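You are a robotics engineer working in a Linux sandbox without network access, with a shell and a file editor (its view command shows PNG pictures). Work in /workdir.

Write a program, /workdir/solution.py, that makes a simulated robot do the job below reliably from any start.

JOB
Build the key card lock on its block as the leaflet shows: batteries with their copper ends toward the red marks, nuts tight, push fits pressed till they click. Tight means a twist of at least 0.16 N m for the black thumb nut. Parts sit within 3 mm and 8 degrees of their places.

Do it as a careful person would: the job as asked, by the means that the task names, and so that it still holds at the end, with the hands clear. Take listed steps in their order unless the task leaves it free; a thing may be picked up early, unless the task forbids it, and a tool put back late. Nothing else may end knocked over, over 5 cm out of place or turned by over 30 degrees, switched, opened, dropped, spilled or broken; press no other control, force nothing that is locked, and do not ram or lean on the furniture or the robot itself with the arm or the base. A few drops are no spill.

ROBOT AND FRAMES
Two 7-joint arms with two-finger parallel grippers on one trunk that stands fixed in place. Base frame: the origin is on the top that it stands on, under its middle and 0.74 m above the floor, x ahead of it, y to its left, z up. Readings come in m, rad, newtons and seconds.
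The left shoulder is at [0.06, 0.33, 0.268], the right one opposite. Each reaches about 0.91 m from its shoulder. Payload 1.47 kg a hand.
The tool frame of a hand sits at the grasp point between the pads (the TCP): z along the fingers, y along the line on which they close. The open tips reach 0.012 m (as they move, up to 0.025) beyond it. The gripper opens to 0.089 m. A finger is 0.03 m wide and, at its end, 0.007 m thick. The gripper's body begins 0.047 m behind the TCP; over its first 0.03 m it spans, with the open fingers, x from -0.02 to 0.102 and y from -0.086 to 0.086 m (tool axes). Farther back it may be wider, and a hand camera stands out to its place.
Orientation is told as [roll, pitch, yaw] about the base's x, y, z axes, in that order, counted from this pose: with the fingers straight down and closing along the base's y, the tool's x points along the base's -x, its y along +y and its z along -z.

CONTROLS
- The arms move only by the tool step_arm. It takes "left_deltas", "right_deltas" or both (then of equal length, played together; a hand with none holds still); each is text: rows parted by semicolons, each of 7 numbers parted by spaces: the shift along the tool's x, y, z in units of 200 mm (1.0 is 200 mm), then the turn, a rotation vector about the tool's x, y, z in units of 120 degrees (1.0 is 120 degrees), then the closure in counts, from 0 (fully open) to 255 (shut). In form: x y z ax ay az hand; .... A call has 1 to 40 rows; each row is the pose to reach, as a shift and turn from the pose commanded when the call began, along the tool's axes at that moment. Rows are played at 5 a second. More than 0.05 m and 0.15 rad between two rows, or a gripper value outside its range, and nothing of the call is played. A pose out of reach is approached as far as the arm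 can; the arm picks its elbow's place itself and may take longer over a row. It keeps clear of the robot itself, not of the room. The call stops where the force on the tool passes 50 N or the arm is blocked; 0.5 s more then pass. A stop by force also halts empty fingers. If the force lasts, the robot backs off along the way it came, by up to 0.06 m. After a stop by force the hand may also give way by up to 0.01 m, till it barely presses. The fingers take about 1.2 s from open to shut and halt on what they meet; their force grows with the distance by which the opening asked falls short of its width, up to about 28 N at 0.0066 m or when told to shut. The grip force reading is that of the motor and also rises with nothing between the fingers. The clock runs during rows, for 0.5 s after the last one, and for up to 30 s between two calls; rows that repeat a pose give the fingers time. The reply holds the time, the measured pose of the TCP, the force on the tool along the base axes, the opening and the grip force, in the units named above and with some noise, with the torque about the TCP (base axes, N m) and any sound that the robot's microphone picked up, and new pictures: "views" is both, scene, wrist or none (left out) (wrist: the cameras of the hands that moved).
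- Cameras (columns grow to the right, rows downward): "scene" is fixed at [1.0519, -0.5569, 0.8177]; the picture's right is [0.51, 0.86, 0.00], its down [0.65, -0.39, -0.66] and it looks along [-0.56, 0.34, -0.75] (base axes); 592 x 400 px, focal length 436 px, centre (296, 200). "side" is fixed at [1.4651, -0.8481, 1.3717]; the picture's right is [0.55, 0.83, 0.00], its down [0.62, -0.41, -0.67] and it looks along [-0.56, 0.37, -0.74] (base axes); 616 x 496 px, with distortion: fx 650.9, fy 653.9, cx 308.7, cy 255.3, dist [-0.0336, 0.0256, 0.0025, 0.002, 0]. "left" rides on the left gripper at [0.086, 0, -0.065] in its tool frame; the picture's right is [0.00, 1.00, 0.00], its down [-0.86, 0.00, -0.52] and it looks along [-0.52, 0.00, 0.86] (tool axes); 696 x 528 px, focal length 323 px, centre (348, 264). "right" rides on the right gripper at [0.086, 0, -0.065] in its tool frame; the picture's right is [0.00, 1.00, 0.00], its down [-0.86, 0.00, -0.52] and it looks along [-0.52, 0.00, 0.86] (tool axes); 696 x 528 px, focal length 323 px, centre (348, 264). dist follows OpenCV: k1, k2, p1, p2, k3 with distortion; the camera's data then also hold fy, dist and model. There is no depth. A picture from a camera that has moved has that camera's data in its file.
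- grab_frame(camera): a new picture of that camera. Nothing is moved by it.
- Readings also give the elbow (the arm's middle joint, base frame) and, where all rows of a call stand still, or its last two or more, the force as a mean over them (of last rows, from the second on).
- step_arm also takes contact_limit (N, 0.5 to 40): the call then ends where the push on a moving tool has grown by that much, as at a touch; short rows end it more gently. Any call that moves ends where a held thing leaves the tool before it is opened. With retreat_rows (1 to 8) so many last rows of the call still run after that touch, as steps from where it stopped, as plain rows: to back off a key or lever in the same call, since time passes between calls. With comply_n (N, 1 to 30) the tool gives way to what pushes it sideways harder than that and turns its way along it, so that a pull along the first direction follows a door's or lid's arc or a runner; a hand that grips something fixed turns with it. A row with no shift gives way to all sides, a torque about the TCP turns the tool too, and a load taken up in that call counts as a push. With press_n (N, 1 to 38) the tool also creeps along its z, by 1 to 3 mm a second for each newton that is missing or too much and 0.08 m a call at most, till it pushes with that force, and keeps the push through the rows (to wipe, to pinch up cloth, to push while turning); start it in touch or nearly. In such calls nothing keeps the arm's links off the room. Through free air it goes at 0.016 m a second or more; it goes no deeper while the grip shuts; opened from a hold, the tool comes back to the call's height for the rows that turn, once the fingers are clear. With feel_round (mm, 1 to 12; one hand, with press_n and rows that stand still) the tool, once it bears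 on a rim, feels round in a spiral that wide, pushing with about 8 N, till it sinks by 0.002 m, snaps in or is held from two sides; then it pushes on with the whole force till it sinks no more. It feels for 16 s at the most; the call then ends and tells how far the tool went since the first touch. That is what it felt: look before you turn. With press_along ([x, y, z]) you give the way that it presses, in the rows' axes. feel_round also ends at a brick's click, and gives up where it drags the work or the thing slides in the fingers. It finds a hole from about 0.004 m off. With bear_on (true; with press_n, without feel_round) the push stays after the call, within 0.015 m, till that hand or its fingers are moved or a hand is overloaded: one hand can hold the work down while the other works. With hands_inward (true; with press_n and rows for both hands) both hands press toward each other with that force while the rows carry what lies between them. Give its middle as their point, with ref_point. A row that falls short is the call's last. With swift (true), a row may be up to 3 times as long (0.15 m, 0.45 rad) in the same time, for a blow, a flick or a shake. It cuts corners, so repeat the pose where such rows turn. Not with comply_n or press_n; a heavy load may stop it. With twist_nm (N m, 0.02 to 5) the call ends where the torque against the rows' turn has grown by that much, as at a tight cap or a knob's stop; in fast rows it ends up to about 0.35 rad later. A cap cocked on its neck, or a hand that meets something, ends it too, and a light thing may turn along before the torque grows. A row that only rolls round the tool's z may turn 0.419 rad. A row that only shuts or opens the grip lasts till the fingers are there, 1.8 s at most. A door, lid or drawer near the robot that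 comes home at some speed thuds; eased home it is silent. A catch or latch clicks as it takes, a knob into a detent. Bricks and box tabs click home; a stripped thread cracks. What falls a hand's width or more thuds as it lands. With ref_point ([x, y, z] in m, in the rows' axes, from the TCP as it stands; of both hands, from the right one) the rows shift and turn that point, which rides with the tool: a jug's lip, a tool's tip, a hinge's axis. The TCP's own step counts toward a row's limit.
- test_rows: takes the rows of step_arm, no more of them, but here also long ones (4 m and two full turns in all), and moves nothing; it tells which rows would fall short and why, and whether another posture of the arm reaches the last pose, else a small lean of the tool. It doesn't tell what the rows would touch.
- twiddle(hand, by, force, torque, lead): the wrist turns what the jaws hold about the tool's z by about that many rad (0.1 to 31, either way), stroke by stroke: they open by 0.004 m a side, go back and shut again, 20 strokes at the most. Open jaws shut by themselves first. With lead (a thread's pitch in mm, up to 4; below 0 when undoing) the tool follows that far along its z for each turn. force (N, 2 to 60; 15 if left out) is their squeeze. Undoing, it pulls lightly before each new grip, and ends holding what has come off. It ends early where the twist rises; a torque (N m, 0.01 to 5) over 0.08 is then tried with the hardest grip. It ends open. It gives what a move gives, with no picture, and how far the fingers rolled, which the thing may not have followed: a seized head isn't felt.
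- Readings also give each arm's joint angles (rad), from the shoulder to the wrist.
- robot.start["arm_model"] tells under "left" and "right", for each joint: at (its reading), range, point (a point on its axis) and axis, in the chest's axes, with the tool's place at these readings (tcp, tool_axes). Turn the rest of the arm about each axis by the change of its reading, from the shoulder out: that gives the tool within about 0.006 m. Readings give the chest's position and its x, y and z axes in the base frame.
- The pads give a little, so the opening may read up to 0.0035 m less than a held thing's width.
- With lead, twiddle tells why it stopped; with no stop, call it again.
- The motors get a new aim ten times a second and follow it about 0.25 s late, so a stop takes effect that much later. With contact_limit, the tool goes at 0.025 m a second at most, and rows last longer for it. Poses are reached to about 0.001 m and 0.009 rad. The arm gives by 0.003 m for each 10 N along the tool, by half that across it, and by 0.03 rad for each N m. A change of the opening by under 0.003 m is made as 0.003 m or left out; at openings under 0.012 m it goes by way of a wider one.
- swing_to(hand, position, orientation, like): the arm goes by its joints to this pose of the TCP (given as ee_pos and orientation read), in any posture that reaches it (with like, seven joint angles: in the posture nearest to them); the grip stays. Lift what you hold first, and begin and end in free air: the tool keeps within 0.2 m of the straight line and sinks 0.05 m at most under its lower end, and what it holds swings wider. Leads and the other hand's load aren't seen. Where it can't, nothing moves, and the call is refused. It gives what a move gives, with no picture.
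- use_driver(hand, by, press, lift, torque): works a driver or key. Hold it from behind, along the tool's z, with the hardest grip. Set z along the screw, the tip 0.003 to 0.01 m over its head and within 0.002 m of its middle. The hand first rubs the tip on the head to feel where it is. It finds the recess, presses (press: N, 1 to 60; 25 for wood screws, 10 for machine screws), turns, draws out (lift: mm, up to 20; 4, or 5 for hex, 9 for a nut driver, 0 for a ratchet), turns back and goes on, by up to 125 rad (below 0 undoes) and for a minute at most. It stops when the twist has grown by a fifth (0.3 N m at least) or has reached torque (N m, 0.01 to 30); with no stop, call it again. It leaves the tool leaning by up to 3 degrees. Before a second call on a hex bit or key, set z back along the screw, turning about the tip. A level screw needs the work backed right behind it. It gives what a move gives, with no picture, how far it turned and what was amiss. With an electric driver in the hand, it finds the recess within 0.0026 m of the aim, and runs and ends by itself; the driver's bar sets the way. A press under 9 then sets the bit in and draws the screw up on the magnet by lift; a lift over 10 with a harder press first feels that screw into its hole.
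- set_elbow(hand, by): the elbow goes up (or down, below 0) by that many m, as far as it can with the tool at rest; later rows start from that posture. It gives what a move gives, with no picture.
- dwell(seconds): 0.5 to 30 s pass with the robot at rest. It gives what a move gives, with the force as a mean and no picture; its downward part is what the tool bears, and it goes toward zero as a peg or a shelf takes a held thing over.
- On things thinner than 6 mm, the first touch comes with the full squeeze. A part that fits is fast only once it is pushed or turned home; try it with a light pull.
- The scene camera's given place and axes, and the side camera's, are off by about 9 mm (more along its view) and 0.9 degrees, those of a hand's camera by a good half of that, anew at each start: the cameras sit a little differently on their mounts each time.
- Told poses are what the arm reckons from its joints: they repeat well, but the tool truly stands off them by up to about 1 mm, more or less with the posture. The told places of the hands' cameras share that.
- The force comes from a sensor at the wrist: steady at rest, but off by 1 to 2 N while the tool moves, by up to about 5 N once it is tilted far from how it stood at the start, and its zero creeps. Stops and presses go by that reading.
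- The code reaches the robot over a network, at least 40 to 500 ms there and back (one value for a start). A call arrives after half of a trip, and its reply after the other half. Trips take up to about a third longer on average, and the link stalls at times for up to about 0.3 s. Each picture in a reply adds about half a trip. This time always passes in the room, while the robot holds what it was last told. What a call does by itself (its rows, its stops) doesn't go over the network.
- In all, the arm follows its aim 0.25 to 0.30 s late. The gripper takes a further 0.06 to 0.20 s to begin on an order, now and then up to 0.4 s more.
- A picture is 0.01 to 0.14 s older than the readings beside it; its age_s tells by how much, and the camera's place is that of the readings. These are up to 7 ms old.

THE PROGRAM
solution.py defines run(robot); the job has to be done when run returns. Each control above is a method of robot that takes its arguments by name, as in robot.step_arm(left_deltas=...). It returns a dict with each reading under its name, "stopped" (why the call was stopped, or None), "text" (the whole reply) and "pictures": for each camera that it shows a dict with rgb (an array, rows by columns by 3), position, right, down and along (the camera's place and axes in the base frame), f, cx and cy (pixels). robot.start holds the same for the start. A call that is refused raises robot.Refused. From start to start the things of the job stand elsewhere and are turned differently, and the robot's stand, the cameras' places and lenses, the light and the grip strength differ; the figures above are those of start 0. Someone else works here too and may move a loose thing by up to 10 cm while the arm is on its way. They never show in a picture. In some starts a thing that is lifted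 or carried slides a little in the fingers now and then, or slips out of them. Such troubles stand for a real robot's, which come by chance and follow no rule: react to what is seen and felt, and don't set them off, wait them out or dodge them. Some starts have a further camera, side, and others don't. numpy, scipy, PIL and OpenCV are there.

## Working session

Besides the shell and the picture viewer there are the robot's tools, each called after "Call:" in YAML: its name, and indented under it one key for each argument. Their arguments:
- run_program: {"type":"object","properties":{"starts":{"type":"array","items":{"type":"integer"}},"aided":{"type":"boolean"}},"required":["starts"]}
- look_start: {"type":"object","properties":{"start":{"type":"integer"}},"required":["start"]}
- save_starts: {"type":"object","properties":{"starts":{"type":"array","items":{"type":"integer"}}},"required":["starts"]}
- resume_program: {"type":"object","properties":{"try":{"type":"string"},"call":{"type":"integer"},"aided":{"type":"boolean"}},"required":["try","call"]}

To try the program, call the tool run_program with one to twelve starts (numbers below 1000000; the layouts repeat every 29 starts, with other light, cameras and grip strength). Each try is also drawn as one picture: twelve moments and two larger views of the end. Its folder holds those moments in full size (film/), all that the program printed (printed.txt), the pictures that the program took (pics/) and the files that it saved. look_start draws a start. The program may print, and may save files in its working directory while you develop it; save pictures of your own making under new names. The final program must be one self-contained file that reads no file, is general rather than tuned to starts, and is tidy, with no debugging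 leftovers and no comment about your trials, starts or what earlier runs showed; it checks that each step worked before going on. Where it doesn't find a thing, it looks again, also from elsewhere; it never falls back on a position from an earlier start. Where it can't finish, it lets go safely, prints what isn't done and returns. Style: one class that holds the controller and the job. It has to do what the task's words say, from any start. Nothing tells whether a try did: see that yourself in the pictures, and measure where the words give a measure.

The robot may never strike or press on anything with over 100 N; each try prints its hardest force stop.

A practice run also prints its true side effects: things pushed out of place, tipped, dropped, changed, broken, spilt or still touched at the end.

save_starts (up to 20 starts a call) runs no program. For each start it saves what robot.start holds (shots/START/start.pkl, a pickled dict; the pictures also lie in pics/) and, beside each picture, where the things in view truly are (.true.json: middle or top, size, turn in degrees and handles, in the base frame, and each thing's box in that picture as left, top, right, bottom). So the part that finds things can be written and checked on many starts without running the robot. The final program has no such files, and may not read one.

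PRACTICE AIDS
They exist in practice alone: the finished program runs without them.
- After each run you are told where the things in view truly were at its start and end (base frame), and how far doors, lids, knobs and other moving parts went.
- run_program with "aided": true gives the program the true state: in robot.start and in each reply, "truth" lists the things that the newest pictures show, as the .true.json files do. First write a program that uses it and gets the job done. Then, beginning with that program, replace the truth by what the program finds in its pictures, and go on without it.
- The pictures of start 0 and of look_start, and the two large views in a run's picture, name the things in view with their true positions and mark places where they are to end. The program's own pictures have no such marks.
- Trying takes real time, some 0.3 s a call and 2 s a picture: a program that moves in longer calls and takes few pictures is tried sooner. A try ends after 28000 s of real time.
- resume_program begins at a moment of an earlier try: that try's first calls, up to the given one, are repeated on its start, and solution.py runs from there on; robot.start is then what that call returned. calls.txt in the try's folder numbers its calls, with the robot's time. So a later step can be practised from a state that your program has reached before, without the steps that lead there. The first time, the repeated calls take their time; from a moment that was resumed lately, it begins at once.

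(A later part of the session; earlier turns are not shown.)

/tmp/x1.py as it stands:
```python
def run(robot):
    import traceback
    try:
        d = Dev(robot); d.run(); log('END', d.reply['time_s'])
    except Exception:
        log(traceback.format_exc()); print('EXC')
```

```bash
cd /workdir; wc dev/s*.py dev/xdev.py /tmp/x1.py /tmp/x2.py; ls runs
```

```text
   217   1302   9421 dev/s1_geo.py
   126   1246   8112 dev/s2_kit.py
   209   1482  11554 dev/s3_vision.py
   161   1143   9067 dev/s3b_find.py
   128    822   5960 dev/s4_arm.py
   552   3051  28361 dev/s5_job.py
    11     38    527 dev/sheet.py
  1393   9046  72475 dev/sol.py
   191   1047   9720 dev/xdev.py
     6     15    181 /tmp/x1.py
    68    325   3073 /tmp/x2.py
  3062  19517 158451 total
003_start6
004_start0
005_start0
006_start0
007_start0
008_start0
009_start0
010_start0
011_start0
012_start0
013_start0
014_start0
015_start0
016_start0
017_start0
018_start10
018_start13
018_start17
018_start2
018_start20
018_start22
018_start24
018_start26
018_start5
018_start9
019_start22
019_start24
019_start9
020_start1
020_start2
020_start20
020_start22
020_start24
020_start3
020_start4
020_start5
020_start6
020_start7
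020_start8
020_start9
021_start1
021_start2
021_start20
021_start22
021_start24
021_start26
021_start4
021_start5
021_start6
021_start7
021_start9
022_start30
022_start31
022_start33
022_start34
022_start36
022_start38
022_start49
022_start51
022_start55
```

```bash
cd /workdir; sed -n 1,420p dev/s5_job.py
```

```text
# ---------------------------------------------------------------- the job

HANDS = ('left', 'right')
PARKED = {'left': pose((0.2, 0.68, 0.38), pointing(-90 * DEG)), 'right': pose((0.2, -0.68, 0.38), pointing(90 * DEG))}
CRUISE = 0.068
SLACK = 0.018
MOST_LEAN = 55 * DEG
UPRIGHT = pose((0, 0, MAT_TOP))
RINGS = [ring * 0.9 * MM * np.array([np.cos(angle), np.sin(angle), 0])
         for ring in range(4) for angle in np.linspace(0, 2 * np.pi, max(1, 6 * ring), endpoint=False) + ring]
ON_BLOCK = (0.005, 0.005, 0.0007, 0.002, 0.002, 0.03)


class LockBuilder:
    def __init__(self, robot):
        self.robot, self.reply, self.arms = robot, robot.start, {}
        for hand in HANDS:
            self.hand, self.arms[hand] = hand, make_arm(robot.start, hand)
            vars(self.arm).update(aim=self.tool(), readings=1, opening=FULL_OPENING, correction=None, barred=[])
        self.block, self.parts, self.rests, self.held, self.clicked = None, [], [], None, False

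    def run(self):
        steps = [(name, seat) for name, kind in KINDS.items() for seat in kind.seats]
        try:
            self.clear_the_view()
            self.find_block()
            self.survey()
            while steps:
                self.complete(*steps[0])
                steps.pop(0)
        except (RuntimeError, self.robot.Refused) as trouble:
            print(f'Giving up, since {trouble}. Not done:', ', '.join(name for name, _ in steps))
        try:
            self.let_go()
            self.park()
        except (RuntimeError, self.robot.Refused) as trouble:
            print(f'The hand is not parked, since {trouble}.')

    def complete(self, name, seat):
        """Does one step of the leaflet; after a mishap it looks at everything afresh and starts the step over."""
        for attempt in range(1, 7):
            try:
                return self.mount(name, seat)
            except RuntimeError as trouble:
                print(f'Looking again, since {trouble}.')
                self.let_go()
                self.survey(attempt)
        raise RuntimeError(f'the {name} would not go on')

    # ------------------------------------------------------------ moving

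    @property
    def arm(self):
        return self.arms[self.hand]

    def reading(self, name):
        return np.array(self.reply[f'{self.hand}_{name}'])

    def tool(self):
        turn = Rotation.from_euler('xyz', self.reading('orientation')).as_matrix() @ DOWN
        return pose(self.reading('ee_pos'), turn)

    def note(self, reply, aim=None):
        """Takes in a reply, and keeps track of the commanded pose, from which the rows of the next call count."""
        self.reply, arm = reply, self.arm
        self.clicked |= 'snap' in reply['text']
        if aim is None or gap(aim, self.tool())[0] > 1.5 * MM or gap(aim, self.tool())[1] > 0.012:
            arm.aim, arm.readings = self.tool(), int(aim is not None)
        else:
            arm.readings = min(arm.readings + 1, 4)
            arm.aim = between(aim, self.tool(), 1 / arm.readings)
        if self.held:
            self.held.frame = self.tool() @ self.held.in_hand
            if 'left the tool' in (reply['stopped'] or ''):
                part, self.held = self.held, None
                self.forget(part)
                raise RuntimeError(f'the {part.name} slipped out')

    def play(self, poses, **options):
        """Runs the tool through the poses, one for each row, and tells whether nothing stopped it."""
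        counts = round(255 * (1 - self.arm.opening / FULL_OPENING))
        for first in range(0, len(poses), 40):
            steps = [inv(self.arm.aim) @ frame for frame in poses[first:first + 40]]
            rows = [' '.join(f'{value:.6f}' for value in (*step[:3, 3] / 0.2, *rotvec(step) / (120 * DEG)))
                    for step in steps]
            text = '; '.join(f'{row} {counts}' for row in rows)
            reply = self.robot.step_arm(**{self.hand + '_deltas': text}, **options)
            self.note(reply, None if reply['stopped'] or 'press_n' in options else self.arm.aim @ steps[-1])
            if reply['stopped'] or 'out of reach' in reply['text']:
                return False
        return True

    def move(self, target, step=0.03, **options):
        return self.play(line(self.arm.aim, target, step) + [target], **options)

    def set_opening(self, opening):
        self.arm.opening = float(np.clip(opening, 0, FULL_OPENING))
        self.play([self.arm.aim] * 3)
        return float(self.reading('gripper_width'))

    def press(self, force, **options):
        """Pushes straight down with this force, giving way to the sides."""
        down = (-self.arm.aim[2, :3]).round(4).tolist()
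        return self.play([self.arm.aim] * 7, press_n=force, press_along=down, comply_n=1.5, **options)

    def swing(self, target):
        """Goes to a pose by the joints' shortest way, ending with the elbow up, and tells whether that worked."""
        angles = Rotation.from_matrix(target[:3, :3] @ DOWN).as_euler('xyz')
        try:
            self.note(self.robot.swing_to(hand=self.hand, position=target[:3, 3].tolist(), orientation=angles.tolist(),
                                          like=posture(self.arm, target).tolist()))
        except self.robot.Refused:
            return False
        return not self.reply['stopped']

    def load(self):
        """What rides on the tool."""
        held = [(self.held.shape, self.held.in_hand)] if self.held else []
        return [(gripper_shape(round(self.arm.opening / MM)), np.eye(4))] + held

    def route(self, target, height):
        """Stops on the way to above the target at which nothing of the load is under this height.

        A swing arches upward, so a held part, which should not fall far if it slips, gets more stops."""
        points = outline(self.load())

        def lifted(frame):
            return within_reach(self.arm, raised(frame, max(0.0, height - apply(frame, points)[:, 2].min())))

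        start, end = lifted(self.arm.aim), lifted(target)
        count = 1 + int(gap(start, end)[0] / 0.25) * bool(self.held)
        middle = np.linspace(self.posture_now(start), posture(self.arm, end), count + 1)[1:-1]
        return [start] + [lifted(forward(self.arm, joints)[0]) for joints in middle] + [end]

    def posture_now(self, tool):
        """The joint angles that a short move from here to this pose would leave."""
        joints = posture(self.arm, tool)
        joints[6] += 2 * np.pi * np.round((self.reading('joint angles')[6] - joints[6]) / (2 * np.pi))
        return joints

    def room_on(self, stops):
        """The least room that the arm and its load have as they swing from stop to stop."""
        scene, load = self.obstacles(self.held), self.load()
        postures = [self.posture_now(stops[0])] + [posture(self.arm, stop) for stop in stops[1:]]
        way = [joints for a, b in zip(postures, postures[1:]) for joints in np.linspace(a, b, int(np.abs(b - a).max() / 0.07) + 2)]
        return min(min(clearance(scene, riding(load, forward(self.arm, joints)[0])),
                       self.elbow_room(self.arm, joints) + 0.02) for joints in way)

    def travel(self, target):
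        """Goes up, swings across just high enough to clear everything, and comes down to the target."""
        lowest = min(outline(riding(self.load(), frame))[:, 2].min() for frame in (self.arm.aim, target))
        best = -np.inf, None
        for height in np.unique(np.maximum(lowest, CRUISE + np.r_[0:0.07:0.014, 0.08:0.25:0.04])):
            stops = self.route(target, height)
            room = self.room_on(stops)
            best = (room, stops) if room > best[0] + MM else best
            if room > 0.009:
                break
        first, *stops = best[1]
        arrived = self.move(first) and all(map(self.swing, stops)) and self.move(target)
        if not arrived or gap(self.tool(), target)[0] > 0.005 or gap(self.tool(), target)[1] > 0.03:
            self.arm.barred.append(target)
            raise RuntimeError('the arm did not arrive')

    def use(self, hand):
        """Changes over to this hand, with the other one out of the way."""
        if hand != self.hand:
            self.park()
            self.hand = hand
        if self.block is not None and self.arm.correction is None:
            self.calibrate_camera()

    def park(self):
        self.travel(PARKED[self.hand])

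    def clear_the_view(self):
        for self.hand in HANDS:
            self.move(raised(self.arm.aim, max(0.0, PARKED[self.hand][2, 3] - self.arm.aim[2, 3])))
            self.swing(PARKED[self.hand])

    # ------------------------------------------------------------ planning

    def things(self, *but):
        """What lies on the table, as far as it is known, without these parts."""
        parts = [(part.shape, part.frame) for part in self.parts if not any(part is other for other in but)]
        return [] if self.block is None else [(BLOCK, self.block)] + parts + self.rests

    def leaflet(self):
        return [] if self.block is None else [(LEAFLET, self.block)]

    def obstacles(self, *but):
        columns = [(COLUMN, pose(arm.points[0] * (1, 1, 0))) for arm in self.arms.values()]
        return self.things(*but) + columns + self.leaflet()

    def elbow_room(self, arm, joints):
        """How far an arm's links stay from the leaflet and from the room round the other arm's shoulder."""
        links = link_points(arm, joints)
        across = np.linalg.norm((links - arm.points[0] * (1, -1, 1))[:, :2], axis=1).min()
        return min(distances(self.leaflet(), links).min() - 0.05, across - 0.25)

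    def effort(self, hand, tool, opening, scene, rise=0.06):
        """How awkward it is for a hand to come down to this pose; infinite if it can't."""
        arm = self.arms[hand]
        joints = posture(arm, tool)
        cost = strain(arm, joints)
        if cost < np.inf:
            cost = max(cost, strain(arm, posture(arm, raised(tool, rise))))
        if cost == np.inf or self.elbow_room(arm, joints) < 0:
            return np.inf
        cost += 3 * sum(gap(tool, barred)[0] < 0.1 and gap(tool, barred)[1] < 0.2 for barred in arm.barred)
        room = clearance(scene, [(gripper_shape(round(opening / MM)), tool)])
        return np.inf if room < 0.2 * MM else cost + max(0.0, 1 - room / 0.003)

    def change_cost(self, hand):
        return (hand != self.hand) * (1.0 + (self.arms[hand].correction is None))

    def plan(self, part, places, floor, upright=False):
        """The easiest way to take a part to one of these places, or None."""
        options = []
        for grip in part.kind.grips:
            for axes in grasp_axes(grip):
                for place in places if slant(part.frame[:3, :3] @ axes[:, 2]) < MOST_LEAN else []:
                    turns = [frame[:3, :3] @ axes for frame in (part.frame, place)]
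                    leans = np.array([slant(turn[:, 2]) for turn in turns])
                    if leans[1] < (DEG if upright else MOST_LEAN):
                        sight = sum(max(0.0, slant(turn @ (-0.6, 0, 0.8)) - 0.8) for turn in turns)
                        cost = leans @ (0.4 + leans) + 2 * sight + 0.3 * gap(part.frame, place)[1]
                        options.append((cost, grip, axes, place))
        best, scene = None, self.obstacles(part)
        for tried, (cost, grip, axes, place) in enumerate(sorted(options, key=lambda option: option[0])):
            if best and (cost >= best.cost or tried > 500):
                break
            stays = (part.frame, grip.width + SLACK), (raised(place, part.kind.sprung), grip.width + part.kind.slack)
            for lowest in MAT_TOP + np.array([2.5, 3.3, 4.2, 7, 11]) * MM:
                grasp, quality = best_hold(grip, axes, [(part.frame, lowest), (place, floor)])
                if all(clearance(scene, [(gripper_shape(round(opening / MM)), frame @ grasp)]) > 0.7 * MM
                       for frame, opening in ((part.frame, grip.width), stays[1])):
                    break
            else:
                continue
            for hand in HANDS if quality > 0.25 else []:
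                total = cost + 3 * (1 - quality) + self.change_cost(hand)
                for frame, opening in stays:
                    if total < (best.cost if best else np.inf):
                        total += self.effort(hand, frame @ grasp, opening, scene)
                if total < (best.cost if best else np.inf):
                    best = SimpleNamespace(cost=total, hand=hand, grip=grip, grasp=grasp, place=place)
        return best

    # ------------------------------------------------------------ seeing

    def look(self):
        picture = self.robot.grab_frame(camera=self.hand)['pictures'][self.hand]
        hides = [(gripper_shape(round(float(self.reading('gripper_width')) / MM)), self.tool())]
        return make_view(picture, np.eye(4) if self.arm.correction is None else self.arm.correction, hides)

    def look_at(self, point, distance=0.3, floor=0.12, tilt=(0, 0, 0)):
        """Takes a picture of this point from above, or tilted so, with the hand that gets there most easily."""
        options = []
        for yaw in np.arange(0, 360, 30) * DEG:
            for lean in np.array([-15, 0, 20, 35]) * DEG:
                turn = pointing(yaw, lean)
                ray = turn @ CAMERA[:3, :3] @ (0, -0.196, 0.981)
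                tool = pose(point - distance * ray - turn @ CAMERA[:3, 3], turn)
                tool = raised(tool, max(0.0, floor - tool[2, 3]))
                for hand in HANDS:
                    cost = self.effort(hand, tool, FULL_OPENING, self.obstacles(), 0) + self.change_cost(hand)
                    cost += 3 * slant(ray @ rot(tilt)) ** 2 + 0.1 * gap(self.arms[hand].aim, tool)[1]
                    options.append((cost, hand, tool))
        cost, hand, tool = min(options, key=lambda option: option[0])
        if cost == np.inf:
            return None
        self.use(hand)
        self.arm.opening = FULL_OPENING
        self.travel(tool)
        return self.look()

    def block_guesses(self):
        """Places to look for the block: where the fixed cameras seem to show it, and then all over the table."""
        for camera in ('scene', 'side'):
            if camera in self.robot.start['pictures']:
                view = make_view(self.robot.grab_frame(camera=camera)['pictures'][camera])
                read_colours([view], [], None)
                for match in search([view], BLOCK, UPRIGHT, (np.eye(4), (0.1, 0.95), (-0.8, 0.8)), [], 4)[:1]:
                    yield match.frame[:3, 3]
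        yield from grid((0.4, 0.65), (-0.45, 0.45), 0.25)

    def find_block(self):
        for point in self.block_guesses():
            self.use(min(HANDS, key=lambda hand: np.linalg.norm(point - self.arms[hand].points[0])))
            view = self.look_at(point, 0.39, 0.33)
            if view is not None:
                read_colours([view], [], None)
                for match in search([view], BLOCK, UPRIGHT, around(point, 0.2), [], 4):
                    if match.share > 0.5 and match.score > 0.9:
                        self.block = match.frame
                        return
        raise RuntimeError('the block is nowhere to be seen')

    def calibrate_camera(self):
        """Looks at the block from four sides and from both ends to learn how the camera really sits on the hand."""
        self.arm.opening, views = FULL_OPENING, []
        others, out = self.things()[1:], self.block[:3, 3] - self.arm.points[0]
        height = max(0.115, outline(self.things())[:, 2].max() + 0.022)
        for end, yaw in zip((1, -1, 1, -1), np.arctan2(out[1], out[0]) + np.array([45, 135, 225, 315]) * DEG):
            tools = [pose(apply(self.block, (end * x, 0, height - MAT_TOP)), pointing(yaw))
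                     for x in np.arange(0.12, -0.17, -0.04)]
            tools = [tool for tool in tools if self.effort(self.hand, tool, FULL_OPENING, self.obstacles(), 0) < 1]
            if tools:
                self.travel(tools[0])
                views.append(self.look())
        block = self.block
        for span, windows in ((0.015, (6, 4, 2.5, 1.5, 1)), (0.002, (2.5, 1.5, 1))):
            fits = [fit([view], BLOCK, seek(view, BLOCK, block, others, span, 3 * span), others, FREE, windows=windows)
                    for view in views]
            matched = [found.matched[0] for found in fits if found.share > 0.35]
            if len(matched) < 3:
                raise RuntimeError(f'the {self.hand} camera could not be calibrated')
            correction, block = calibrate(matched, block)
            for view in views:
                view.camera = view.told @ correction
        self.arm.correction = correction
        self.set_block(block)

    def survey(self, attempt=0):
        """Looks over the whole mat, from other places at each attempt, and finds the parts that lie there."""
        across = (-0.1, -0.04, -0.16)[attempt % 3]
        points = [apply(self.block, (x, across, 0)) for x in np.linspace(-0.3, 0.3, 5 + attempt % 2)]
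        if np.linalg.norm(points[0] - self.arm.aim[:3, 3]) > np.linalg.norm(points[-1] - self.arm.aim[:3, 3]):
            points.reverse()
        views = [view for view in map(self.look_at, points) if view is not None]
        for part in self.loose():
            read_colours(views, self.things(part), self.block)
            near = best_views(views, apply(part.frame, part.shape.points[::20]))
            if judge(near, part.shape, part.frame, self.things(part), 0.002, 0.03).score < 0.8 * part.score:
                self.forget(part)
        for name in EASIEST_SEEN_FIRST:
            self.find_parts(name, views)

    def loose(self, name=None):
        return [part for part in self.parts if part.seat is None and name in (None, part.name)]

    def forget(self, part):
        self.parts = [other for other in self.parts if other is not part]

    def find_parts(self, name, views):
        """Searches the mat for the parts of this kind whose places are not known."""
        kind, shape = KINDS[name], SHAPES[name]
        missing = len(kind.seats) - sum(part.name == name for part in self.parts)
        if not missing:
            return
        on_rests = name in RESTS and sum(rest is RESTS[name] for rest, _ in self.rests) < len(kind.seats)
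        read_colours(views, self.things(), self.block)
        matches = search(views, ON_RESTS[name] if on_rests else shape, UPRIGHT, (self.block, *MAT), self.things(),
                         2 + 3 * missing, kind.yaws)
        for match in matches:
            taken = any(apart(shape, match.frame, part.frame) < shape.radius for part in self.loose(name))
            if missing and match.score > 0.55 and not taken:
                missing -= 1
                self.rests += [(RESTS[name], match.frame)] if on_rests else []
                self.parts.append(SimpleNamespace(name=name, shape=shape, kind=kind, frame=match.frame, seat=None,
                                                  score=match.score))

    def set_block(self, frame):
        for part in self.parts:
            if part.seat is not None:
                part.frame = frame @ inv(self.block) @ part.frame
        self.block = frame

    def measure_block(self, view):
        level = flat(*self.block[:2, 3], MAT_TOP, yaw_of(self.block))
        found = fit([view], BLOCK, level, self.things()[1:], ON_BLOCK)
        if found.share > 0.35:
            self.set_block(found.frame)
        return found.share > 0.35

    def measure_loose(self, part):
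        """Takes a close look at a part, which may have been moved or turned, and tells whether it lay as thought."""
        view, others, before = self.look(), self.things(part), part.frame
        read_colours([view], others, self.block)
        best = judge([view], part.shape, before, others, 0.004, 6 * DEG)
        for match in search([view], part.shape, before, around(apply(before, part.shape.centre), 0.03), others, 3,
                            part.kind.yaws)[:1]:
            best = match if match.score > best.score + 0.1 else best
        if best.share < 0.4 or best.score < 0.6:
            self.forget(part)
            raise RuntimeError(f'the {part.name} is not where it was')
        part.frame = best.frame
        return apart(part.shape, part.frame, before) < 0.006 and (part.name == 'nut' or gap(part.frame, before)[1] < 0.2)

    def still_there(self, part):
        view, others = self.look(), self.things(part)
        read_colours([view], others, self.block)
        match = judge([view], part.shape, part.frame, others, 0.004, 6 * DEG)
        return match.score > 0.36 and apart(part.shape, match.frame, part.frame) < 0.003

    def measure_held(self, view):
        part = self.held
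        found = fit([view], part.shape, part.frame, self.things(part), (0.001, 0, 0, 0, 0.01, 0.01 * (part.name == 'cover')),
                    self.tool() @ pose(apply(part.in_hand, part.grip.centre)), windows=(2.5, 1.5, 1))
        if found.share > 0.5 and gap(found.frame, part.frame)[0] < 1.5 * MM:
            part.frame, part.in_hand = found.frame, inv(self.tool()) @ found.frame

    def measure_seated(self, part):
        view = self.look()
        self.measure_block(view)
        found = fit([view], part.shape, part.frame, self.things(part), (0.002, 0.002, 0, 0, 0, 0.05))
        if found.share > 0.5:
            part.frame = found.frame

    # ------------------------------------------------------------ handling

    def hover(self, part, plan):
        """Brings the open fingers to just above a part."""
        self.use(plan.hand)
        self.arm.opening = plan.grip.width + SLACK
        tool = part.frame @ plan.grasp
        lowest = outline(riding(self.load(), tool))[:, 2].min()
        self.travel(raised(pose(0.03 * way_up(tool)) @ tool, max(0.0, CRUISE - 0.03 - lowest)))
```

```bash
cd /workdir; sed -n 420,560p dev/s5_job.py; cat dev/s2_kit.py
```

```text
    def take(self, part, plan):
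        tool = part.frame @ plan.grasp
        self.move(pose(0.025 * way_up(tool)) @ tool)
        if not self.move(tool, contact_limit=6):
            raise RuntimeError(f'the fingers met something beside the {part.name}')
        if not self.still_there(part):
            raise RuntimeError(f'the {part.name} has been moved')
        if abs(self.set_opening(plan.grip.width - 0.012) - plan.grip.width) > 2.5 * MM:
            raise RuntimeError(f'the fingers missed the {part.name}')
        part.grip, part.in_hand = plan.grip, squeezed(plan.grip, inv(self.tool()) @ part.frame)
        part.home, self.held = self.tool() @ part.in_hand, part
        self.move(raised(self.arm.aim, 0.022), 0.008)

    def release(self, slack=SLACK / 2):
        self.held = None
        self.set_opening(float(self.reading('gripper_width')) + slack)
        self.move(pose(0.025 * way_up(self.arm.aim)) @ self.arm.aim, 0.01)

    def let_go(self):
        """Frees the hand; what it still holds goes back to where it was taken."""
        if self.held:
            tool = self.held.home @ inv(self.held.in_hand)
            self.travel(raised(tool, 0.025))
            self.move(raised(tool, -0.002), 0.004, contact_limit=3)
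        self.release()

    def seat_now(self, part):
        """Where a part belongs: the spindle goes where the follower lies, and the lever where the spindle stands."""
        under = [other for other in self.parts if other.name == {'spindle': 'follower', 'lever': 'spindle'}.get(part.name)]
        seat = self.block @ part.goal
        return under[0].frame @ inv(self.block @ under[0].seat) @ seat if under else seat

    def height(self, part):
        return part.frame[2, 3] - self.seat_now(part)[2, 3]

    def over(self, part, height, aside=(0, 0, 0)):
        """The tool's pose that puts the held part this high over its seat."""
        return pose(self.block[:3, :3] @ aside) @ raised(self.seat_now(part), height) @ inv(part.in_hand)

    def line_up(self, part):
        """Holds a part just over its seat and measures both. The cover would hide the block, so it stays aside."""
        self.travel(self.over(part, part.kind.entry + 0.012, (0, -0.11 if part.name == 'cover' else 0, 0)))
        view = self.look()
        self.measure_held(view)
        self.measure_block(view)
        self.move(self.over(part, part.kind.entry + 0.012))
        self.move(self.over(part, part.kind.entry + 0.003))

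    def insert(self, part):
        """Lowers a part till it touches. While it catches on its seat, it is tried in ever wider rings round that."""
        self.clicked, heights = False, []
        for aside in RINGS:
            if heights:
                clear = self.height(part) + 0.002
                self.play([raised(self.arm.aim, 0.002), *[self.over(part, clear, aside)] * 2])
            self.move(self.over(part, -0.003, aside), 0.002 if part.kind.entry < 0.03 else 0.004, contact_limit=3)
            heights.append(self.height(part))
            if heights[-1] < part.kind.entered:
                return
        raise RuntimeError(f'the {part.name} keeps catching on its seat')

    def push_home(self):
        """Presses harder and harder till it clicks, and eases off again."""
        for force in (12, 21, 30, 38):
            if not self.clicked:
                self.press(force)
        self.press(1)

    def poke(self, part):
        """Presses a push fit with the closed fingertips."""
        button, scene, options = apply(self.seat_now(part), part.kind.button), self.obstacles(part), []
        for yaw in yaw_of(self.block) + np.arange(0, 360, 180 if part.name == 'battery' else 90) * DEG:
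            for lean in np.array([0, 10, 20, 30]) * DEG:
                tool = pose(button, pointing(yaw, lean)) @ pose((0.015 if lean else 0, 0, -tip_reach(0)))
                options.append((self.effort(self.hand, raised(tool, 0.001), 0, scene) + 3 * lean, tool))
        tool = min(options, key=lambda option: option[0])[1]
        self.arm.opening = 0.0
        above = raised(tool, part.kind.entered + 0.006)
        if gap(self.arm.aim, above)[1] < 0.1:
            self.play(line(self.arm.aim, above, 0.008) + [above] * 3)
        else:
            self.travel(above)
        self.move(raised(tool, -0.002), 0.003, contact_limit=3)
        self.push_home()
        self.move(raised(self.arm.aim, 0.025))

    def screw_down(self, part):
        """Runs a nut down its thread and tells whether it came tight."""
        self.press(4)
        self.held = None
        for _ in range(5):
            self.note(self.robot.twiddle(hand=self.hand, by=31, force=20, torque=0.25, lead=0.8))
            if self.reply['stopped']:
                break
        return 'torque asked for' in (self.reply['stopped'] or '')

    def fetch(self, name, seat):
        """Picks up the nearest part of a kind with a grip that suits this seat."""
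        if not self.loose(name):
            raise RuntimeError(f'the {name} is not to be seen')
        kind, centre = KINDS[name], SHAPES[name].centre
        part = min(self.loose(name), key=lambda part: gap(part.frame, self.block @ seat)[0])
        goals = [seat @ pose(centre, turn) @ pose(-centre) for turn in kind.alike]
        for _ in range(3):
            plan = self.plan(part, [self.block @ goal for goal in goals], MAT_TOP + seat[2, 3] + kind.floor, name == 'nut')
            if plan is None:
                raise RuntimeError(f'the {name} cannot be gripped where it lies')
            part.goal = inv(self.block) @ plan.place
            self.hover(part, plan)
            if self.measure_loose(part):
                self.take(part, plan)
                return part
        raise RuntimeError(f'the {name} does not lie still')

    def mount(self, name, seat):
        part = self.fetch(name, seat)
        self.line_up(part)
        self.insert(part)
        fast = part.kind.button is None
        if name == 'nut':
            fast = self.screw_down(part)
        elif not fast and name != 'battery':
            self.push_home()
        self.release(part.kind.slack)
        if part.kind.button is not None and not self.clicked:
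            self.poke(part)
        if not (fast or self.clicked):
            raise RuntimeError(f'the {name} did not come fast')
        part.frame, part.seat = self.seat_now(part), part.goal
        self.arm.opening = 0.06
        self.play([raised(self.arm.aim, 0.015)] * 4)
        self.measure_seated(part)
# ---------------------------------------------------------------- the kit and the gripper

MAT = (-0.395, 0.395), (-0.235, 0.085)
MAT_TOP = 0.008
BOTH = (-1, 1)
STUDS = (-149.1, 39)

BLOCK = make_shape([
    box(-179.4, 179.4, -47.35, 47.35, 0, 39.9, 'wood', 0.3), box(-157.8, 157.8, -25, 25, 39.9, 43.2, 'plate', 0.6),
    *rim(-140.2, -14.3, 23.6, 3.5, 43.2, 47, 'plate', 0.5), *rim(16.2, 27.85, 15.2, 2.7, 43.2, 50.05, 'black', 2),
    *rim(46.2, 67.85, 18.9, 2.5, 43.2, 47.5, 'plate'), cylinder(2, 99, 0, 16.3, 43.2, 46.7, 'plate'),
    *[cylinder(2, -2, 16 * side, 2.7, 43.2, 49.9, 'brass') for side in BOTH],
    *[cylinder(2, 78.6, 7.15 * side, 1.9, 43.2, 54.8, 'plate') for side in BOTH],
    *[cylinder(2, x, 0, 4.4, 43.2, 71, 'plate') for x in STUDS],
    *[cylinder(2, x, 0, 2.35, 71, 84.5, 'steel') for x in STUDS], cylinder(2, 138, 0, 2.95, 43.2, 82.4, 'steel')])

SHAPES = {
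    'holder': make_shape([
        box(-59.3, 59.3, -19.5, 19.5, 0, 3.7, 'black'), box(-2, 2, -19.5, 19.5, 0, 15.1, 'black'),
        box(-59.3, 59.3, -0.9, 0.9, 0, 10, 'black'), box(54.7, 59.3, -19.5, 19.5, 15.1, 15.4, 'red'),
        *[box(54.7 * end, 59.3 * end, -19.5, 19.5, 0, 15.1, 'black') for end in BOTH],
        *[box(x0, x1, 17.2 * side, 19.5 * side, 0, 10.3, 'black') for side in BOTH
          for x0, x1 in ((-59.3, -41), (-16.4, 16.4), (41, 59.3))],
        *[box(x - dx, x + dx, 9.05 * side - dy, 9.05 * side + dy, 3.7, top, paint) for side in BOTH
          for x in (-16.1, 41) for dx, dy, top, paint in ((8, 4.35, 3.75, 'red'), (4, 1, 3.8, 'white'),
                                                          (1, 4, 3.8, 'white'))],
        *[box(x - 3.5, x + 3.5, 8.05 * side, 10.05 * side, 3.7, 3.8, 'white') for side in BOTH
          for x in (-43.2, 13.9)]]),
    'battery': make_shape([
        cylinder(0, 0, 7.1, 6.85, -24.8, 10, 'blue'), cylinder(0, 0, 7.1, 6.85, 10, 22.3, 'copper'),
        cylinder(0, 0, 7.1, 6.7, 22.3, 23.05, 'blue', 0.3), cylinder(0, 0, 7.1, 2.5, 23.05, 24.8, 'steel', 0)]),
    'reader': make_shape([
        box(-17.9, 17.9, -20.9, 20.9, 8.2, 9.8, 'green'), box(-14.9, 4.6, -10.85, 10.85, 9.8, 20.6, 'steel'),
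        box(8.5, 13.5, -12, 12, 2, 8.2, 'black', 0),
        *[box(x - 2.5, x + 2.5, 14 * side, 18 * side, 9.8, 11, 'black') for side in BOTH for x in (-10.6, -1.6)]]),
    'motor': make_shape([
        box(-7.9, 7.9, -16, 16, 0, 3.2, 'orange'), box(-7.95, 7.95, -16, -4.1, 3.2, 17.5, 'orange'),
        box(-7, 7, -4.1, 15, 3.2, 14.8, 'steel', 0.2)]),
    'follower': make_shape([
        cylinder(2, 0, 0, 12.8, 0, 13, 'brass'), box(-23.8, -11.5, -3.85, 3.85, 5, 13, 'brass', 2),
        box(-4.1, 4.1, -4.1, 4.1, -0.02, 13.02, 'hole', 0.5)]),
    'spindle': make_shape([box(-4, 4, -4, 4, 0, 50.1, 'steel'), cylinder(2, 0, 0, 8.3, 22.4, 26.1, 'steel')]),
    'cover': make_shape([
        box(-161.9, 161.9, -28.85, 28.85, 0, 34.1, 'bronze'), box(-79.9, 9.8, -21.8, 21.8, 34, 34.5, 'black'),
        cylinder(2, -35, 0, 5.85, 34, 34.55, 'white'), box(-73, -70.8, -9, 9, 34, 34.55, 'green'),
        *[cylinder(2, x, 0, radius, 34, 34.12, 'black') for x, radius in zip((*STUDS, 99, 138), (3.3, 3.3, 6.5, 3.9))]]),
    'nut': make_shape([cylinder(2, 0, 0, 11.15, 0, 11.2, 'grey'), cylinder(2, 0, 0, 9.1, 11.2, 13.7, 'grey')]),
    'turn': make_shape([cylinder(2, 0, 0, 12.85, 0, 8.9, 'steel'), box(-12.55, 12.55, -3.25, 3.25, 8.9, 22.5, 'steel')]),
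    'lever': make_shape([cylinder(2, 0, 0, 11.9, 0, 19, 'steel'), cylinder(2, 0, 0, 10, 19, 42.3, 'steel'),
                         cylinder(1, 0, 33, 9, -107.2, 0, 'steel')]),
}

# the wooden rests on which some parts lie ready, in the frames of these parts
RESTS = {
    'battery': make_shape([box(15 * end, 23 * end, 7.8 * side, 10.7 * side, 0, 3, 'pine', 0.1)
                           for end in BOTH for side in BOTH]),
    'reader': make_shape([box(x - 3, x + 3, -15, 15, 0, 8, 'pine', 0.1) for x in (-14.3, 3.7)]),
    'spindle': make_shape([box(-10.7, 10.7, -10.7, 10.7, 0, 18, 'pine')]),
    'lever': make_shape([box(-15, 15, -99, -87, 0, 24, 'pine', 0.1)]),
}
ON_RESTS = {name: make_shape(SHAPES[name].solids + rest.solids) for name, rest in RESTS.items()}

# the room behind the block that is left to the leaflet on its stand, in the block's frame
LEAFLET = make_shape([box(-420, 420, 100 + 0.56 * z, 440, z - 8, z + 22, 'white') for z in range(0, 270, 30)], 25 * MM)
COLUMN = make_shape([cylinder(2, 0, 0, 70, 0, 330, 'white')], 15 * MM)


def grip(closing, *bounds, spin=None):
    """The pads meet the faces of a box that lie across the closing axis; they may be spun about a round axis."""
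    low, high = np.reshape(bounds, (3, 2)).T * MM
    half = (high - low) / 2 * (1 - np.eye(3)[closing])
    patch = np.stack(np.meshgrid(*(np.linspace(-size, size, 7 if size else 1) for size in half)), -1).reshape(-1, 3)
    return SimpleNamespace(centre=(low + high) / 2, width=(high - low)[closing], closing=np.eye(3)[closing],
                           patch=patch, spin=None if spin is None else np.eye(3)[spin])


def kind(seats, grips, floor, entry, entered, button=None, alike=(2, 1), sprung=0, slack=9):
    """How a kind of part goes on.

    The fingertips stay above floor. The part can first meet its seat when it is entry above it, and it has found
    its way in once it is less than entered above it. A push fit is pressed at its button. alike is an axis and the
    number of turns about it after which the part is the same."""
    return SimpleNamespace(seats=[pose(np.array(seat) * MM) for seat in seats], grips=grips, floor=floor * MM,
                           entry=entry * MM, entered=entered * MM, button=button and np.array(button) * MM,
                           alike=[rot(np.eye(3)[alike[0]] * 2 * np.pi * k / alike[1]) for k in range(alike[1])],
                           yaws=alike[1] if alike[0] == 2 else 1, sprung=sprung * MM, slack=slack * MM)


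# in the order of the leaflet
KINDS = {
    'holder': kind([(-77, 0, 43.2)], [grip(1, -12, 12, -19.6, 19.6, 7, 15)], 5, 4, 3, (0, 0, 15.3)),
    'battery': kind([(-77 + x, y, 47) for y in (-9.05, 9.05) for x in (-28.4, 28.4)],
                    [grip(1, -7, 7, -6.9, 6.9, 7, 7, spin=0)], -3, 12, 8.5, (0, 0, 13.6), (0, 24), 7.5, 5),
    'reader': kind([(11, 0, 42)], [grip(0, -15, 5, -11, 11, 13, 20.6)], 10.5, 7, 4.5, (0, 0, 20.7)),
    'motor': kind([(57, 0, 43.2)], [grip(1, -7, 7, -16, 16, 9, 15)], 6, 5, 3, (0, -9, 17.6)),
    'follower': kind([(99, 0, 43.2)], [grip(1, 0, 0, -12.9, 12.9, 6, 13)], 4.5, 7, 2.6),
    'spindle': kind([(99, 0, 43.2)], [grip(axis, -4, 4, -4, 4, 32, 50) for axis in (0, 1)], 28, 14, 6, alike=(2, 4)),
    'cover': kind([(0, 0, 40)], [grip(1, -12, 12, -29, 29, 14, 32)], 8, 55, 3),
    'nut': kind([(x, 0, 74) for x in STUDS], [grip(1, 0, 0, -10.9, 10.9, 5, 11.5, spin=2)], 3, 11, 7.5, alike=(2, 12)),
    'turn': kind([(138, 0, 74.5)], [grip(1, -12, 12, -4, 4, 13, 23)], 10.5, 9, 7.7, (0, 0, 23), (2, 2)),
    'lever': kind([(99, 0, 74.5)], [grip(0, -8.8, 8.8, -39, -15, 33, 33, spin=1)], 6, 20, 8, (0, 0, 42.2)),
}
EASIEST_SEEN_FIRST = 'cover', 'holder', 'lever', 'battery', 'reader', 'motor', 'follower', 'nut', 'turn', 'spindle'

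FULL_OPENING = 0.0888
CAMERA = pose((0.086, 0, -0.065), np.array([[0, -0.855, -0.518], [1, 0, 0], [0, -0.518, 0.855]]))
CAMERA_LEAN = 31.2 * DEG


def tip_reach(opening):
    """How far the fingertips, which swing on links, stand beyond the tool's point at this opening."""
    return np.sqrt(0.055 ** 2 - (opening / 2 - 0.009) ** 2) - 0.0296


@lru_cache(maxsize=None)
def gripper_shape(opening_mm):
    y, tip = opening_mm / 2, tip_reach(opening_mm * MM) / MM
    solids = [box(-29, 30, -53, 53, -150, -45, 'white'), box(72, 108, -16, 16, -97, -62, 'black')]
    for s in BOTH:
        solids += [box(-15, 15, s * y, s * (y + 7), tip - 38, tip, 'black'),
                   box(-9, 9, s * (y + 7), s * (y + 12.5), tip - 40, tip - 9, 'black'),
                   box(-15, 15, s * y, s * (y + 22), tip - 70, tip - 36, 'black'),
                   box(-9, 9, s * y, s * (y + 50), tip - 80, tip - 54, 'black')]
    return make_shape(solids, 5 * MM)
```

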